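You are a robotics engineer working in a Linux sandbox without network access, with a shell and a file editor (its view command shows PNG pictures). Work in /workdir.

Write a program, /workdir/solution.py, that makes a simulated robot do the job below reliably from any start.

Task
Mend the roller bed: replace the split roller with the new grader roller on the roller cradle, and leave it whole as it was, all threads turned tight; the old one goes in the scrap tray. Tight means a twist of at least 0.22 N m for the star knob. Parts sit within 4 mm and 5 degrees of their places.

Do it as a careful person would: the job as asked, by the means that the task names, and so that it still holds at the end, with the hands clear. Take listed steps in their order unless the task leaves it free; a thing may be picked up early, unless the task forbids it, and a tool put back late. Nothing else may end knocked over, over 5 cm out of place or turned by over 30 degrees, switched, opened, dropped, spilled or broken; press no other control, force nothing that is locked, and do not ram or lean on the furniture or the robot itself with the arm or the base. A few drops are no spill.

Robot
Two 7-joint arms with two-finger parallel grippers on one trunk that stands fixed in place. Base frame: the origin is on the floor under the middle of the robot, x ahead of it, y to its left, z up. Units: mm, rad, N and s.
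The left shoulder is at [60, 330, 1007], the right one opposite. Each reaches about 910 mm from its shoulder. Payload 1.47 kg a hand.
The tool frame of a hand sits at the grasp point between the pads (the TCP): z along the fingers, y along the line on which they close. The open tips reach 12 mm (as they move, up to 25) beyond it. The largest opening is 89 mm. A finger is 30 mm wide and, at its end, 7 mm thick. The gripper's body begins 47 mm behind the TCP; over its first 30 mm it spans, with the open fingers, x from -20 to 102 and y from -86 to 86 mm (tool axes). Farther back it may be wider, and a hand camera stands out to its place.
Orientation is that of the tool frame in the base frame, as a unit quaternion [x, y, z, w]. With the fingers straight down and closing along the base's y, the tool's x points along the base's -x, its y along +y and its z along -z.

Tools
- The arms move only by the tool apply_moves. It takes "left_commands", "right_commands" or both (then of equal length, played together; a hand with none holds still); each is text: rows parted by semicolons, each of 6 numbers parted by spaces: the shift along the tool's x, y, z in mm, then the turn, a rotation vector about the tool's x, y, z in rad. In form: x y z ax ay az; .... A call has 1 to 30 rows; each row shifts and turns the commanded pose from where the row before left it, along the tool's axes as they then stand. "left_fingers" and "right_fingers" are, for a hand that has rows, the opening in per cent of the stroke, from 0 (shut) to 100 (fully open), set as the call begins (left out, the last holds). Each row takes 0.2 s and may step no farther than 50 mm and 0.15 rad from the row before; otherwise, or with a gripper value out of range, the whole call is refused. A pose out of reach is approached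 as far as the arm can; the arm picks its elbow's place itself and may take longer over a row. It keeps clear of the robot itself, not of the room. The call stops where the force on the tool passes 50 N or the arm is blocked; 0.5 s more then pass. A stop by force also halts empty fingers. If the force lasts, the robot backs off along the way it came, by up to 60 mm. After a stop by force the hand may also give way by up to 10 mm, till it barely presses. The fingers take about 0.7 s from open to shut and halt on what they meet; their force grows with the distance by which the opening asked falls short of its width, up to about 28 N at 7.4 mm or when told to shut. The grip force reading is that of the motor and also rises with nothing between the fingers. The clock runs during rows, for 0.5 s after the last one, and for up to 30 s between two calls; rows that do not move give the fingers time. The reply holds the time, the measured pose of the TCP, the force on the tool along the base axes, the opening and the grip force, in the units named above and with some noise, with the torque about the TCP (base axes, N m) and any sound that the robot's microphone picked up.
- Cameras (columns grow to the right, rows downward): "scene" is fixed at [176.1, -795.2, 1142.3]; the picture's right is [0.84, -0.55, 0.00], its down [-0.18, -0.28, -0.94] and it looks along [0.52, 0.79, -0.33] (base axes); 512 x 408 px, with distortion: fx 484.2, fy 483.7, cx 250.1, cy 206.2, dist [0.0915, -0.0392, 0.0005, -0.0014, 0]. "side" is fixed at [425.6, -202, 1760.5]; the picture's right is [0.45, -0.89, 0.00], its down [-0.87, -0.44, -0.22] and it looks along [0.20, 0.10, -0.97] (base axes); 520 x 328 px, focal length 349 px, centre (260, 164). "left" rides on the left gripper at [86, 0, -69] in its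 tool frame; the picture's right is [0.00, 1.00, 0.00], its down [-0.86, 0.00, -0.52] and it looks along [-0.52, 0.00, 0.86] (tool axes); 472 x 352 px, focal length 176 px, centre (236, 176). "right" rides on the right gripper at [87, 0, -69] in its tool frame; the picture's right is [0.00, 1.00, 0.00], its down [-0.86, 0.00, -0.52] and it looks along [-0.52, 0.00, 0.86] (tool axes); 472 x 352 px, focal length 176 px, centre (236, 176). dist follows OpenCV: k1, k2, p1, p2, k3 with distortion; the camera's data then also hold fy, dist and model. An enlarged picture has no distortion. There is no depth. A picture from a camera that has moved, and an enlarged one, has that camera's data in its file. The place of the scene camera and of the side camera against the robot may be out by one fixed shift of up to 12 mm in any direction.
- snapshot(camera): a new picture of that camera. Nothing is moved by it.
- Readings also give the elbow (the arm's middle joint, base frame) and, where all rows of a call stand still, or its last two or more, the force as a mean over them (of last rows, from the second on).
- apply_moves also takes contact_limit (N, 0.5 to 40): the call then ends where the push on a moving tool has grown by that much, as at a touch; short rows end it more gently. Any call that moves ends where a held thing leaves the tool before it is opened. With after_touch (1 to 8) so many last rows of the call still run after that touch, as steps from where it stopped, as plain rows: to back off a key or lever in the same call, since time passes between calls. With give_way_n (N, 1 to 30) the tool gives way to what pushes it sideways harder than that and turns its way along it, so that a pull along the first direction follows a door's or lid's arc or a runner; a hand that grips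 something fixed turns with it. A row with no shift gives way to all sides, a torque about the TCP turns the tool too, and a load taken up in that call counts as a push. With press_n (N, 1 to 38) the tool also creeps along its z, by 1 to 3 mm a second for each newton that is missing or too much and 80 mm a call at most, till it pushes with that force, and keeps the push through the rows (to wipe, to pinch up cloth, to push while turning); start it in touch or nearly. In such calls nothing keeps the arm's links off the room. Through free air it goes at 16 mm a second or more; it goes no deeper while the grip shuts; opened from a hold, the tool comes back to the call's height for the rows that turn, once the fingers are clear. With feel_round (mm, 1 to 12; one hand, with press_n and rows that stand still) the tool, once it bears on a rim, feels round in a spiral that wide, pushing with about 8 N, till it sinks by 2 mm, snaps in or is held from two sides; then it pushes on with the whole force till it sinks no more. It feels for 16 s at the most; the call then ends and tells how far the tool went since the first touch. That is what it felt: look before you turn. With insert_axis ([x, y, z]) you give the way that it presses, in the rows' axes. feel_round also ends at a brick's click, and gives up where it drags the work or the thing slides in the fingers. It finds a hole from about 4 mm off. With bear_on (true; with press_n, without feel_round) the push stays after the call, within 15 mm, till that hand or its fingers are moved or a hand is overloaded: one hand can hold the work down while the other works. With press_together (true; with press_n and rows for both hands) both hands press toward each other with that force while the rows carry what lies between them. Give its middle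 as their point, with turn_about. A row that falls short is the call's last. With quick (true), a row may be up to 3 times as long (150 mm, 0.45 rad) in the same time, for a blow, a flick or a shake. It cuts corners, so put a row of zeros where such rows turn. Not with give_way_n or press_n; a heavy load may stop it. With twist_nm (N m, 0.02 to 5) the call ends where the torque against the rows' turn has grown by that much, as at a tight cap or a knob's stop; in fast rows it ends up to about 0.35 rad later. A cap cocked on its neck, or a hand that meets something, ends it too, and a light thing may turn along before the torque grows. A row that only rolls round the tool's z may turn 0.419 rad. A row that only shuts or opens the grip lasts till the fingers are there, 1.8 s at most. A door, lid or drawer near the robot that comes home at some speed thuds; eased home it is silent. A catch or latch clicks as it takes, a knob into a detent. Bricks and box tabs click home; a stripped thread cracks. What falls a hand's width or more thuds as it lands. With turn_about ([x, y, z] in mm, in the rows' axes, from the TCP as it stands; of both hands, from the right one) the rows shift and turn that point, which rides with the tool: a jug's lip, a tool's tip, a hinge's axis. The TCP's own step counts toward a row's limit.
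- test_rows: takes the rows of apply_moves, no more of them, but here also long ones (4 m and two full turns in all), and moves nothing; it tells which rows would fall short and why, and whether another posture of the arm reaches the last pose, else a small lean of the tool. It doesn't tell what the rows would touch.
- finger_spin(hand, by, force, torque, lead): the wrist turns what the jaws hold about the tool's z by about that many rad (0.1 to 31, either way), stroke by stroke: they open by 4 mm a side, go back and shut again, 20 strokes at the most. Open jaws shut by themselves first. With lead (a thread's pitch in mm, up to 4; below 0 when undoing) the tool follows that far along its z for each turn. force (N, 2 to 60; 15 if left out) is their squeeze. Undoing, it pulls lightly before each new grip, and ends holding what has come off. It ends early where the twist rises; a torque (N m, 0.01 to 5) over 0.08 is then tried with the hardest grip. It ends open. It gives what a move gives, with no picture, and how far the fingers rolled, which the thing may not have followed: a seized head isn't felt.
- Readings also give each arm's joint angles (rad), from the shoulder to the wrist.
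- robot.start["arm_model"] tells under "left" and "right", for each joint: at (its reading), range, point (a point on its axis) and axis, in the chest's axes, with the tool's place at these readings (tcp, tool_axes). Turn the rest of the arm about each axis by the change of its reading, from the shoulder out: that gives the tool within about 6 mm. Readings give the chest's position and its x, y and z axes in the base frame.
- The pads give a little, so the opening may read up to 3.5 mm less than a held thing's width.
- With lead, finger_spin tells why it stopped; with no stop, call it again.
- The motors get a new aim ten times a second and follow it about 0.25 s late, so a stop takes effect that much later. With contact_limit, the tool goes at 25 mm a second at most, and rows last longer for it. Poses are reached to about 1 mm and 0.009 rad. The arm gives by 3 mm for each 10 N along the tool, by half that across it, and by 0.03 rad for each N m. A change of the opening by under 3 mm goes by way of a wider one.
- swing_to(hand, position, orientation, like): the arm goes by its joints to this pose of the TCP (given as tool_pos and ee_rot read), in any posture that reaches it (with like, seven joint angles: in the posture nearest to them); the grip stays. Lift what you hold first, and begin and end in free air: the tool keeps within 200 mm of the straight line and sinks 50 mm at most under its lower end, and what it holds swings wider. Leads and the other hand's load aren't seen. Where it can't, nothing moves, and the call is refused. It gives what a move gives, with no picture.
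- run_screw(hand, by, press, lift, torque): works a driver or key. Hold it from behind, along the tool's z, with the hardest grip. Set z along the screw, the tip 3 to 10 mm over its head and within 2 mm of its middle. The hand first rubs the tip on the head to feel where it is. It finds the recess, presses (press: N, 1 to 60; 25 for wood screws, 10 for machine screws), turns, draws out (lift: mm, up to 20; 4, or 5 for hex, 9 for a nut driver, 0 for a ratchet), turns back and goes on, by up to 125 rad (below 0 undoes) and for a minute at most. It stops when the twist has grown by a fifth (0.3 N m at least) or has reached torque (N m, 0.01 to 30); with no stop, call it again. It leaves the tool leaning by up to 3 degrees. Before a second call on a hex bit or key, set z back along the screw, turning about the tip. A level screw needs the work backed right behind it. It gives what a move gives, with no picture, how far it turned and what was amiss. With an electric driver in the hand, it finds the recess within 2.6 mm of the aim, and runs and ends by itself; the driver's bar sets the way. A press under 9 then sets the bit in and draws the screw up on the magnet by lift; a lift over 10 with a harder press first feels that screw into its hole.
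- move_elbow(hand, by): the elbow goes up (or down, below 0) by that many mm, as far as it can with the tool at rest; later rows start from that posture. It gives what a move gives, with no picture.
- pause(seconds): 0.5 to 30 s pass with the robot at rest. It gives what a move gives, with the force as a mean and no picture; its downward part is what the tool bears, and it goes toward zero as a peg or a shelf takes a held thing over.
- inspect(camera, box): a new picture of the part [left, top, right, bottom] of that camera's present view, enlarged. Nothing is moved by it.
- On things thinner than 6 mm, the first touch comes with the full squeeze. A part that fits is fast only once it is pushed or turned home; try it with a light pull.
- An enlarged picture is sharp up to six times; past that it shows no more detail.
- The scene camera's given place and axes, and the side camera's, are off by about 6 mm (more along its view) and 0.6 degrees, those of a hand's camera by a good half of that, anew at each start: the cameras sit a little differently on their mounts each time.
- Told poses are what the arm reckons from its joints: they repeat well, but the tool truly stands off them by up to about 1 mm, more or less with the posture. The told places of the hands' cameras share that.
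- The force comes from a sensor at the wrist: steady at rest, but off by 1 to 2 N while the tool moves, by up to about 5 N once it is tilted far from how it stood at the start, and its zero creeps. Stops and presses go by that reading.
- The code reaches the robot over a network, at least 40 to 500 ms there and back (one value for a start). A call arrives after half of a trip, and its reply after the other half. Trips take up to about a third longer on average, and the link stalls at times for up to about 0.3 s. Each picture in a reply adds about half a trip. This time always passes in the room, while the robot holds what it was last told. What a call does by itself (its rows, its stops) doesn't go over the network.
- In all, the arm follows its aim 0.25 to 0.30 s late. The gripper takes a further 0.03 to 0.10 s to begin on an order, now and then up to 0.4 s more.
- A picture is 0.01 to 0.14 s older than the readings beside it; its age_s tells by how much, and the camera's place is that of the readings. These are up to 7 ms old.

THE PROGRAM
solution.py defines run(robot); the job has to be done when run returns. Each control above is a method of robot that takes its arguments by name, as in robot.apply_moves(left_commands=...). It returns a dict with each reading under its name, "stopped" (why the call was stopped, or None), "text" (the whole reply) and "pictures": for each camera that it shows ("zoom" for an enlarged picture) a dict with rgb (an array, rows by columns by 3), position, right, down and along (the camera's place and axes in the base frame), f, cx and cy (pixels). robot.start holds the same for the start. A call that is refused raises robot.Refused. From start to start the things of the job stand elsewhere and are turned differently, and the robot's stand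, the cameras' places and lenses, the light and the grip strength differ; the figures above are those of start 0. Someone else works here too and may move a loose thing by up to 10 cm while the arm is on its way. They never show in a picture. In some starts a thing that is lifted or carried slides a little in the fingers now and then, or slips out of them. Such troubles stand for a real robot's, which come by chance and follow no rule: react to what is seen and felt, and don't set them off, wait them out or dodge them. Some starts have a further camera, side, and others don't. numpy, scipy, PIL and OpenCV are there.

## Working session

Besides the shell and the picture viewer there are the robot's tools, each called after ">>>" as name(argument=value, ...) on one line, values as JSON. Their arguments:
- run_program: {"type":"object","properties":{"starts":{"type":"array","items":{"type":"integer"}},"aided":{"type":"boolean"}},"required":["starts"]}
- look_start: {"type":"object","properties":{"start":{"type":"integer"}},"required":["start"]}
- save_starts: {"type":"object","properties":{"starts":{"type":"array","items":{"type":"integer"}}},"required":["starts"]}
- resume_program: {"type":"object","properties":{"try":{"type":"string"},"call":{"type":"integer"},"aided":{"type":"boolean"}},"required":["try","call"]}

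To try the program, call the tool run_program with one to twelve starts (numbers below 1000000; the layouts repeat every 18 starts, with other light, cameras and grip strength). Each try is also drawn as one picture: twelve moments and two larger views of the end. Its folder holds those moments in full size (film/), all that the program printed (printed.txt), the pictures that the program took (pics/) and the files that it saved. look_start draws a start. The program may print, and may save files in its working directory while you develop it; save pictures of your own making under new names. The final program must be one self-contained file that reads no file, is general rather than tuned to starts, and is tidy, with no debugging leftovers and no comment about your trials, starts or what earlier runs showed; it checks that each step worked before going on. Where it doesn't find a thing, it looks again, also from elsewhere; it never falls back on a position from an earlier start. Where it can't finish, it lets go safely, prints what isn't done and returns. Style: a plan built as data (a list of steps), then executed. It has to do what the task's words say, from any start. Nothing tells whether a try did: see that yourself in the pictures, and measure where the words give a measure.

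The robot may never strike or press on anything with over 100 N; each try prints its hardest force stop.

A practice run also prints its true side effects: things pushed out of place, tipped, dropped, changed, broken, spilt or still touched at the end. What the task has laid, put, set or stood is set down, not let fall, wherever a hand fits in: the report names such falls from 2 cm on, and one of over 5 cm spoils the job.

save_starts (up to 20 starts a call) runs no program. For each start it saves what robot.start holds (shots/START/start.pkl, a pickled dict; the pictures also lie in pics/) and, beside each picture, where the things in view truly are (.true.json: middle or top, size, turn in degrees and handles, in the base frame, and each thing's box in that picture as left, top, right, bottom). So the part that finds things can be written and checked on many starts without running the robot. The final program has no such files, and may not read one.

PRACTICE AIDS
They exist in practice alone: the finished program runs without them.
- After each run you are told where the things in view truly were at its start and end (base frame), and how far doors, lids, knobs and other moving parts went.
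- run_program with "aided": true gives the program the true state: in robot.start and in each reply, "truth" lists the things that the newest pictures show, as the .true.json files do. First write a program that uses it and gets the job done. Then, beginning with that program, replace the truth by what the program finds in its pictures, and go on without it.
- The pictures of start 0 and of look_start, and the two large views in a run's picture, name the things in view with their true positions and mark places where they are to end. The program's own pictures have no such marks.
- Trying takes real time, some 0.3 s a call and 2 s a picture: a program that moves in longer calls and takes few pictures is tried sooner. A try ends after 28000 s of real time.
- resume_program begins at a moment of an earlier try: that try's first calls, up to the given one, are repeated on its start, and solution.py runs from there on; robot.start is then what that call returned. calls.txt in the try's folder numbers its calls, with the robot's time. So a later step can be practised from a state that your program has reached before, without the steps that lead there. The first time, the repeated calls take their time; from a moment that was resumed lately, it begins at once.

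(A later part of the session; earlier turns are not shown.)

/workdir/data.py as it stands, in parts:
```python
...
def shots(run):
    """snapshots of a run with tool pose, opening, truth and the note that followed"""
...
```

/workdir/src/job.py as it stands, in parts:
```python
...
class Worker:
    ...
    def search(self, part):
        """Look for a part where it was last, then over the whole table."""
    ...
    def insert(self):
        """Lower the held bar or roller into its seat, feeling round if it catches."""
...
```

View /workdir/runs/015_start0/film.png

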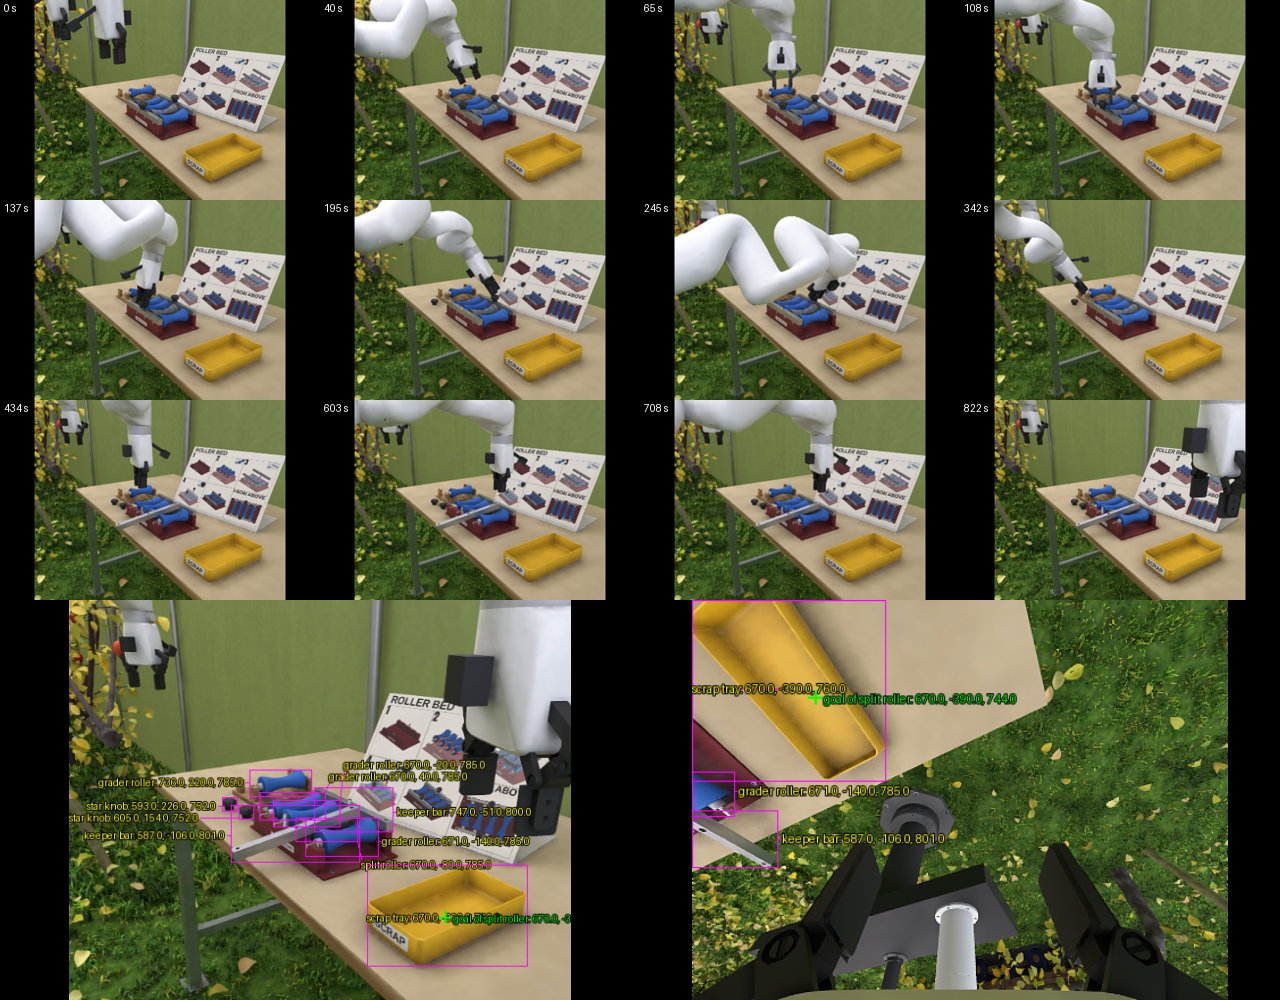

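```bash
cd /workdir && cat /tmp/calls.py; python3 /tmp/calls.py runs/015_start0 174 190; python3 /tmp/calls.py runs/015_start19 448 500; ls runs/015_start0/pics | head -30
```

```text
import sys,json,numpy as np
from scipy.spatial.transform import Rotation as R
a,b=int(sys.argv[2]),int(sys.argv[3])
for l in open(sys.argv[1]+'/log.jsonl'):
    o=json.loads(l)
    if not a<=o['n']<=b: continue
    if 'say' in o: print('   #',o['say'][:200]);continue
    if 'tool_pos' not in o: print(o['n'],o['call'],o.get('refused',''));continue
    y,r,p=R.from_matrix(R.from_quat(o['ee_rot']).as_matrix()@np.diag([1,-1,-1])).as_euler('ZXY',degrees=True)
    ar={k.split('_')[-1]:(round(v,1) if isinstance(v,float) else v) for k,v in o['args'].items() if k not in('position','orientation','like','hand','camera','box')}
    print(o['n'],'%.0f'%o['t'],o['side'][0],o['call'][:5],str(ar).replace("'",'').replace('commands: ','')[1:-1],o['tool_pos'],'%.0f/%.0f/%.0f'%(y,-p,r),'F',o['force'],'op',o['opening'],'q',np.round(o['joint angles'][:4],1).tolist(),o.get('stopped','')[:70],o.get('heard',''),str(o.get('text',''))[:90])
174 snapshot 
   # find far knob 0.71 [604.7, 154.23, 750.47] 43.79
   # STEP lift off the near keeper bar
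175 364 r apply 2 [595.6, 154.1, 849.2] -0/35/0 F [0.0, -0.4, -0.1] op 48.4 q [1.3, 0.9, -0.6, 1.5]   
176 368 r apply fingers: 25.3, 14 [591.3, -50.4, 887.8] 90/0/-0 F [-0.4, -0.1, 0.0] op 22.3 q [0.4, 0.5, 0.1, 1.6]   
177 pause 
178 snapshot 
   # register 0.84 [-0.27, 0.24, -0.39] [0.05, 0.13, -0.5]
179 371 r apply 4 [592.6, -50.1, 846.1] 90/-0/0 F [-0.4, -0.3, 0.1] op 22.3 q [0.4, 0.6, 0.1, 1.6]   
180 374 r apply limit: 6, 13 [593.1, -50.4, 819.1] 90/-0/0 F [-0.7, -0.2, 0.1] op 22.3 q [0.4, 0.6, 0.1, 1.6]   
181 375 r apply fingers: 0.0, 2 [593.1, -50.3, 819.3] 90/-0/-0 F [-1.1, -0.2, 0.2] op 16.1 q [0.4, 0.6, 0.1, 1.6]   
182 378 r apply limit: 16, 10 [592.8, -50.5, 854.3] 90/-0/-0 F [-0.5, -0.2, -2.2] op 16.1 q [0.4, 0.6, 0.1, 1.6]   
183 379 r apply 2 [592.4, -50.7, 859.2] 90/-0/0 F [-0.3, -0.3, -2.1] op 16.1 q [0.4, 0.5, 0.1, 1.6]   
184 382 r apply 14 [633.5, -206.1, 859.4] 35/-0/0 F [-0.7, -1.6, -0.4] op 0.0 q [0.3, 0.5, -0.1, 1.7] stopped in row 10 (right hand): the held thing left the tool; the comm  
   # SETBACK the near bar slipped out of the fingers
185 384 r apply 4 [632.3, -203.9, 940.8] 35/0/0 F [-0.2, -0.2, -0.2] op 0.0 q [0.3, 0.4, -0.1, 1.6]   
186 pause 
187 388 r apply fingers: 100.0, 8 [564.0, -206.4, 940.4] -0/30/-0 F [-0.4, -0.6, 0.0] op 88.7 q [0.4, -0.1, -0.2, 2.4]   
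188 pause 
189 snapshot 
   # find near bar 0.78 [586.99, -108.26, 805.72] 173.99
190 394 r apply fingers: 29.8, 6 [587.7, -108.8, 894.2] -6/-0/0 F [-0.6, 0.0, 0.1] op 26.7 q [0.4, 0.4, -0.0, 1.7]   
448 snapshot 
   # find far knob 0.42 [746.88, 48.93, 820.89] 0.96
   # STEP screw the near star knob on tight
449 923 l apply fingers: 56.3, 17 [746.8, 421.6, 834.2] -69/-0/-0 F [-0.1, -0.4, 0.3] op 50.5 q [-0.2, 1.0, 0.1, 1.0]   
450 pause 
451 snapshot 
   # find near knob 0.65 [747.92, 423.55, 748.06] 42.06
452 926 l apply 4 [747.9, 423.2, 791.6] -58/0/-0 F [-0.1, -0.4, 0.1] op 50.5 q [-0.2, 1.0, 0.1, 1.0]   
453 928 l apply 2 [748.0, 424.8, 791.8] -58/-0/0 F [-0.1, -0.5, 0.3] op 50.5 q [-0.2, 1.0, 0.0, 1.0]   
454 929 l apply 2 [747.9, 423.2, 792.4] -58/-0/-0 F [0.0, -0.4, 0.2] op 50.5 q [-0.2, 1.0, 0.1, 1.0]   
455 930 l apply 2 [747.1, 423.9, 791.7] -58/-0/-0 F [0.1, -0.4, 0.1] op 50.5 q [-0.2, 1.0, 0.1, 1.0]   
456 934 l apply limit: 6, 13 [747.4, 424.0, 764.3] -58/-0/-0 F [-0.2, -0.5, 0.2] op 50.5 q [-0.2, 1.1, 0.1, 1.0]   
457 935 l apply fingers: 0.0, 2 [747.5, 424.0, 764.9] -58/0/0 F [0.3, -0.3, 2.4] op 35.2 q [-0.2, 1.0, 0.1, 1.0]   
458 938 l apply limit: 16, 6 [746.8, 423.9, 784.0] -58/0/-0 F [-0.3, -0.4, 0.2] op 35.2 q [-0.2, 1.0, 0.1, 1.0]   
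459 939 l apply 3 [747.3, 423.7, 824.2] -58/0/-0 F [0.1, -0.3, 0.5] op 35.2 q [-0.2, 1.0, 0.1, 1.0]   
460 942 l apply 26 [694.4, 299.3, 836.8] 3/0/0 F [-0.1, -0.9, 0.0] op 0.0 q [0.1, 0.7, -0.1, 1.4] stopped in row 10 (left hand): the held thing left the tool; the comma  
   # SETBACK the near knob slipped out of the fingers
461 944 l apply 5 [694.9, 298.9, 942.1] 2/1/0 F [-0.3, -0.5, 0.5] op 0.0 q [0.1, 0.6, -0.1, 1.3]   
462 pause 
463 948 l apply fingers: 100.0, 5 [623.9, 299.5, 939.8] 0/30/-0 F [-0.4, -0.4, 0.5] op 88.8 q [0.2, 0.1, -0.1, 2.3]   
464 pause 
465 snapshot 
   # find near knob 0.69 [707.56, 430.77, 751.57] 45.11
466 952 l apply fingers: 56.3, 6 [706.8, 431.0, 838.4] 5/-0/0 F [0.1, -0.3, 0.6] op 50.0 q [-0.0, 0.8, -0.2, 1.3]   
467 pause 
468 snapshot 
   # find near knob 0.37 [712.02, 434.06, 749.33] 6.43
469 956 l apply fingers: 100.0, 6 [637.5, 430.9, 940.5] -0/30/0 F [-0.1, -0.3, 0.6] op 88.8 q [-0.1, 0.1, -0.1, 2.2]   
470 pause 
471 snapshot 
   # find near knob 0.65 [707.56, 434.3, 751.24] 50.57
472 960 l apply fingers: 56.3, 6 [708.0, 434.8, 839.0] 11/0/-0 F [0.1, -0.6, 0.6] op 50.0 q [-0.1, 0.8, -0.2, 1.3]   
473 pause 
474 snapshot 
   # find near knob 0.39 [712.12, 434.29, 751.06] 94.42
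475 965 l apply fingers: 100.0, 6 [636.4, 434.4, 940.8] 0/30/0 F [0.0, -0.4, 0.5] op 88.8 q [-0.1, 0.1, -0.1, 2.2]   
476 pause 
477 snapshot 
   # find near knob 0.68 [707.32, 434.55, 751.18] 51.28
478 969 l apply fingers: 56.3, 6 [707.1, 434.5, 837.6] 11/0/-0 F [-0.3, -0.3, 0.4] op 50.0 q [-0.1, 0.8, -0.1, 1.3]   
479 pause 
480 snapshot 
   # find near knob 0.4 [710.97, 434.54, 749.78] 48.69
481 973 l apply fingers: 100.0, 6 [637.1, 434.7, 941.1] 0/30/0 F [-0.3, -0.7, 0.3] op 88.8 q [-0.1, 0.1, -0.1, 2.2]   
482 pause 
483 snapshot 
   # find near knob 0.68 [706.97, 434.23, 751.2] 98.55
484 977 l apply fingers: 56.3, 6 [706.2, 434.0, 838.1] 18/-0/-0 F [0.0, -0.6, 0.2] op 50.0 q [-0.1, 0.8, -0.2, 1.3]   
485 pause 
486 snapshot 
   # find near knob 0.45 [711.42, 434.81, 750.31] 98.68
487 981 l apply 4 [711.2, 434.9, 795.9] 19/-0/-0 F [0.0, -0.7, 0.2] op 50.0 q [-0.1, 0.8, -0.1, 1.3]   
488 984 l apply limit: 6, 13 [710.9, 435.0, 768.4] 19/-0/-0 F [-0.2, -0.6, 0.3] op 50.0 q [-0.1, 0.9, -0.1, 1.3]   
489 986 l apply fingers: 0.0, 2 [710.9, 435.1, 768.5] 19/-0/-0 F [-0.3, -0.5, 0.4] op 36.0 q [-0.1, 0.9, -0.1, 1.3]   
490 988 l apply limit: 16, 6 [711.4, 435.0, 788.5] 19/-0/-0 F [-0.1, -0.5, 0.0] op 36.0 q [-0.1, 0.9, -0.1, 1.3]   
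491 989 l apply 3 [711.0, 434.7, 820.3] 19/-0/-0 F [0.2, -0.4, 0.1] op 36.0 q [-0.1, 0.8, -0.1, 1.3]   
492 994 l apply 18 [591.4, 49.3, 866.0] 122/0/-0 F [-0.3, -0.3, 0.0] op 36.0 q [0.8, 0.6, -0.4, 1.6]   
493 pause 
494 snapshot 
495 inspect 
   # in hand near knob 0.3 [-4.01, -0.01, -10.63] 0.9
   # register 0.78 [-0.2, 0.63, 0.37] [0.39, -0.28, -0.89]
496 997 l apply 2 [591.1, 48.8, 864.9] 122/0/0 F [0.2, -0.1, 0.3] op 36.0 q [0.8, 0.6, -0.4, 1.6]   
497 999 l apply 2 [591.4, 49.1, 866.0] 122/-0/-0 F [0.0, -0.3, 0.4] op 36.0 q [0.8, 0.6, -0.4, 1.6]   
498 1000 l apply 2 [591.3, 48.8, 864.9] 122/0/-0 F [-0.1, -0.5, 0.3] op 36.0 q [0.8, 0.6, -0.4, 1.6]   
499 pause 
500 snapshot 
000_left.json
000_left.png
000_right.json
000_right.png
000_scene.json
000_scene.png
000_side.json
000_side.png
004_left.json
004_left.png
008_right.json
008_right.png
013_left.json
013_left.png
017_left.json
017_left.png
021_left.json
021_left.png
028_right.json
028_right.png
032_right.json
032_right.png
036_right.json
036_right.png
043_right.json
043_right.png
096_right.json
096_right.png
097_zoom.json
097_zoom.png
```

```bash
cd /workdir && cat > /tmp/a.py <<'E'
import sys;sys.path.insert(0,'/workdir')
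from data import *
for r,ns in(('runs/015_start19',(451,465,468,494,495,535)),('runs/015_start0',(189,192,195,204))):
    for s in shots(r):
        if s['n'] in ns:
            print(s['n'],s['file'],[t for t in s['truth'] if t['name'] in('star knob','keeper bar')][:2] if s['n'] in(451,468,189) else '')
E
python3 /tmp/a.py; cat /tmp/mont.py
```

```text
451 runs/015_start19/pics/504_left.png [{'name': 'keeper bar', 'centre': [592.0, 49.0, 800.0], 'size': [250.0, 16.0, 20.0], 'yaw': -90.0, 'tilt': 0, 'foot_top_z': [790.0, 810.0]}, {'name': 'keeper bar', 'centre': [749.0, 49.0, 800.0], 'size': [250.0, 16.0, 20.0], 'yaw': -90.0, 'tilt': 0, 'foot_top_z': [790.0, 810.0]}]
465 runs/015_start19/pics/519_left.png 
468 runs/015_start19/pics/522_left.png [{'name': 'keeper bar', 'centre': [592.0, 49.0, 800.0], 'size': [250.0, 16.0, 20.0], 'yaw': -90.0, 'tilt': 0, 'foot_top_z': [790.0, 810.0]}, {'name': 'keeper bar', 'centre': [749.0, 49.0, 800.0], 'size': [250.0, 16.0, 20.0], 'yaw': -90.0, 'tilt': 0, 'foot_top_z': [790.0, 810.0]}]
494 runs/015_start19/pics/549_left.png 
495 runs/015_start19/pics/550_zoom.png 
535 runs/015_start19/pics/591_left.png 
189 runs/015_start0/pics/227_right.png [{'name': 'keeper bar', 'centre': [587.0, -106.0, 801.0], 'size': [250.0, 16.0, 20.0], 'yaw': 170.0, 'tilt': 11, 'foot_top_z': [766.0, 835.0]}, {'name': 'keeper bar', 'centre': [747.0, -51.0, 800.0], 'size': [250.0, 16.0, 20.0], 'yaw': -90.0, 'tilt': 0, 'foot_top_z': [790.0, 810.0]}]
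192 runs/015_start0/pics/230_right.png 
195 runs/015_start0/pics/233_right.png 
204 runs/015_start0/pics/243_right.png 
import sys,cv2,numpy as np
out,cols,scale=sys.argv[1],int(sys.argv[2]),float(sys.argv[3])
ims=[cv2.imread(f) for f in sys.argv[4:]]
ims=[cv2.resize(i,None,fx=scale,fy=scale,interpolation=cv2.INTER_CUBIC if scale>1 else cv2.INTER_AREA) for i in ims]
H=max(i.shape[0] for i in ims);W=max(i.shape[1] for i in ims)
rows=(len(ims)+cols-1)//cols
m=np.zeros((rows*H,cols*W,3),np.uint8)
for k,i in enumerate(ims): m[k//cols*H:k//cols*H+i.shape[0],k%cols*W:k%cols*W+i.shape[1]]=i
cv2.imwrite(out,m)
```

```bash
cd /workdir && P=runs/015_start19/pics; Q=runs/015_start0/pics; python3 /tmp/mont.py view/m1.png 3 1 $P/519_left.png $P/522_left.png $P/550_zoom.png $Q/227_right.png $Q/230_right.png $Q/233_right.png; cat > /tmp/a.py <<'E'
import sys;sys.path.insert(0,'/workdir')
from data import *
for s in shots('runs/015_start19'):
    if s['n'] in (468,494): print([t for t in s['truth'] if t['name'] in('star knob',)])
E
python3 /tmp/a.py
```

```text
[{'name': 'star knob', 'centre': [707.0, 436.0, 752.0], 'size': [36.0, 36.0, 25.0], 'yaw': 63.0, 'tilt': 180, 'foot_top_z': [740.0, 765.0]}, {'name': 'star knob', 'centre': [748.0, 50.0, 822.0], 'size': [36.0, 36.0, 25.0], 'yaw': -65.0, 'tilt': 0, 'foot_top_z': [810.0, 835.0]}]
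[{'name': 'star knob', 'centre': [594.0, 47.0, 850.0], 'size': [36.0, 36.0, 25.0], 'yaw': 167.0, 'tilt': 179, 'foot_top_z': [837.0, 863.0]}, {'name': 'star knob', 'centre': [748.0, 50.0, 822.0], 'size': [36.0, 36.0, 25.0], 'yaw': -65.0, 'tilt': 0, 'foot_top_z': [810.0, 835.0]}]
```

View /workdir/view/m1.png

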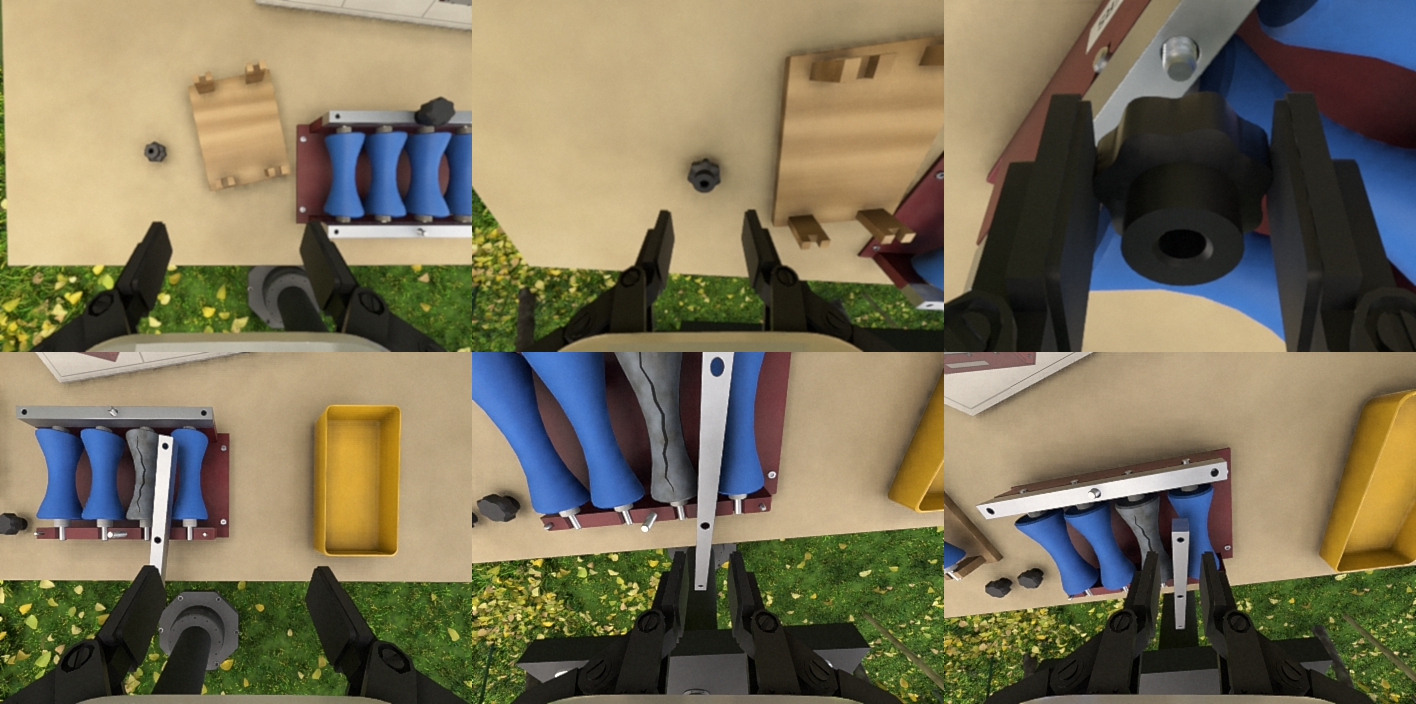

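```bash
cd /workdir && for r in 009_start2 014_start28; do n=$(grep -n "left the tool" runs/$r/log.jsonl | head -1 | python3 -c "import sys,re;print(re.search(r'\"n\": (\d+)',sys.stdin.read()).group(1))"); python3 /tmp/calls.py runs/$r $((n-4)) $((n+12)) | cut -c1-190; grep "left the tool" runs/$r/log.jsonl | python3 -c "import sys,json;print([json.loads(l)['stopped'] for l in sys.stdin])"; done; grep -c . runs/015_start0/calls.txt; sed -n 183,186p runs/015_start0/calls.txt | cut -c1-600
```

```text
[]
244 525 l apply limit: 6, 13 [658.0, -78.2, 772.6] -0/30/-0 F [-0.4, -0.1, 0.3] op 25.5 q [0.9, 0.9, -0.4, 1.5]   
245 526 l apply fingers: 0.0, 2 [658.0, -78.2, 772.8] -0/30/-0 F [-0.5, 0.2, 0.3] op 16.0 q [0.9, 0.9, -0.4, 1.5]   
246 529 l apply limit: 16, 10 [658.0, -77.8, 808.1] -0/30/-0 F [-0.2, -0.2, -1.8] op 16.0 q [0.9, 0.8, -0.4, 1.5]   
247 531 l apply 4 [658.1, -78.2, 864.6] -0/30/-0 F [-0.3, -0.1, 0.1] op 0.0 q [0.9, 0.8, -0.3, 1.5]   
   # SETBACK the near bar slipped out of the fingers
248 532 l apply 4 [658.1, -77.9, 863.5] -0/30/-0 F [-0.4, 0.2, 0.7] op 0.0 q [0.9, 0.8, -0.3, 1.5] stopped in row 1 (left hand): the held thing left the tool; the comman  
249 pause 
250 536 l apply 4 [658.4, -78.4, 941.3] -0/30/-0 F [-0.3, -0.4, 0.0] op 0.0 q [0.9, 0.7, -0.3, 1.4]   
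251 539 l swing  [520.4, 559.2, 1010.1] 26/0/0 F [-0.5, -0.2, 0.1] op 0.0 q [-0.2, 0.1, -0.3, 1.8]   
252 542 r apply fingers: 100.0, 14 [587.4, -77.5, 969.2] -0/30/-0 F [0.1, 0.1, 0.2] op 88.8 q [0.2, 0.1, 0.3, 2.1]   
253 snapshot 
   # MOVED near bar 91.66 {'name': 'keeper bar', 'centre': [658.0, -72.0, 750.0], 'size': [250.0, 16.0, 20.0], 'yaw': -1.0, 'tilt': 0, 'foot_top_z': [740.0, 760.0]}
254 545 r apply fingers: 29.3, 5 [658.5, -72.7, 842.9] -1/30/0 F [0.0, 0.3, -0.2] op 26.0 q [0.3, 0.5, 0.1, 1.9]   
255 snapshot 
   # look near bar [658.0, -72.0, 750.0]
256 547 r apply 4 [658.7, -72.6, 801.3] -1/30/-0 F [-0.1, 0.1, -0.2] op 26.0 q [0.4, 0.6, 0.0, 1.8]   
257 548 r apply 2 [658.1, -71.6, 801.2] -1/30/0 F [0.1, 0.4, -0.1] op 26.0 q [0.4, 0.6, 0.1, 1.8]   
258 550 r apply 2 [659.1, -72.6, 801.4] -1/30/-0 F [0.0, 0.4, -0.2] op 26.0 q [0.4, 0.6, 0.0, 1.8]   
259 551 r apply 2 [658.1, -71.0, 801.4] -1/30/0 F [0.1, 0.4, -0.1] op 26.0 q [0.4, 0.6, 0.0, 1.8]   
260 555 r apply limit: 6, 13 [658.2, -71.2, 772.8] -1/30/0 F [0.0, 0.5, -0.2] op 26.0 q [0.4, 0.7, -0.0, 1.8]   
['stopped in row 1 (left hand): the held thing left the tool; the commanded pose is now the measured one']
376
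183 379.4 s apply_moves
184 382.1 s apply_moves
185 383.6 s apply_moves
186 385.9 s pausegrep: runs/009_start2/log.jsonl: No such file or directory
Traceback (most recent call last):
  File "<string>", line 1, in <module>
    import sys,re;print(re.search(r'"n": (\d+)',sys.stdin.read()).group(1))
                        ^^^^^^^^^^^^^^^^^^^^^^^^^^^^^^^^^^^^^^^^^^^^^^^
AttributeError: 'NoneType' object has no attribute 'group'
Traceback (most recent call last):
  File "/tmp/calls.py", line 4, in <module>
    for l in open(sys.argv[1]+'/log.jsonl'):
             ~~~~^^^^^^^^^^^^^^^^^^^^^^^^^^
FileNotFoundError: [Errno 2] No such file or directory: 'runs/009_start2/log.jsonl'
grep: runs/009_start2/log.jsonl: No such file or directory
```

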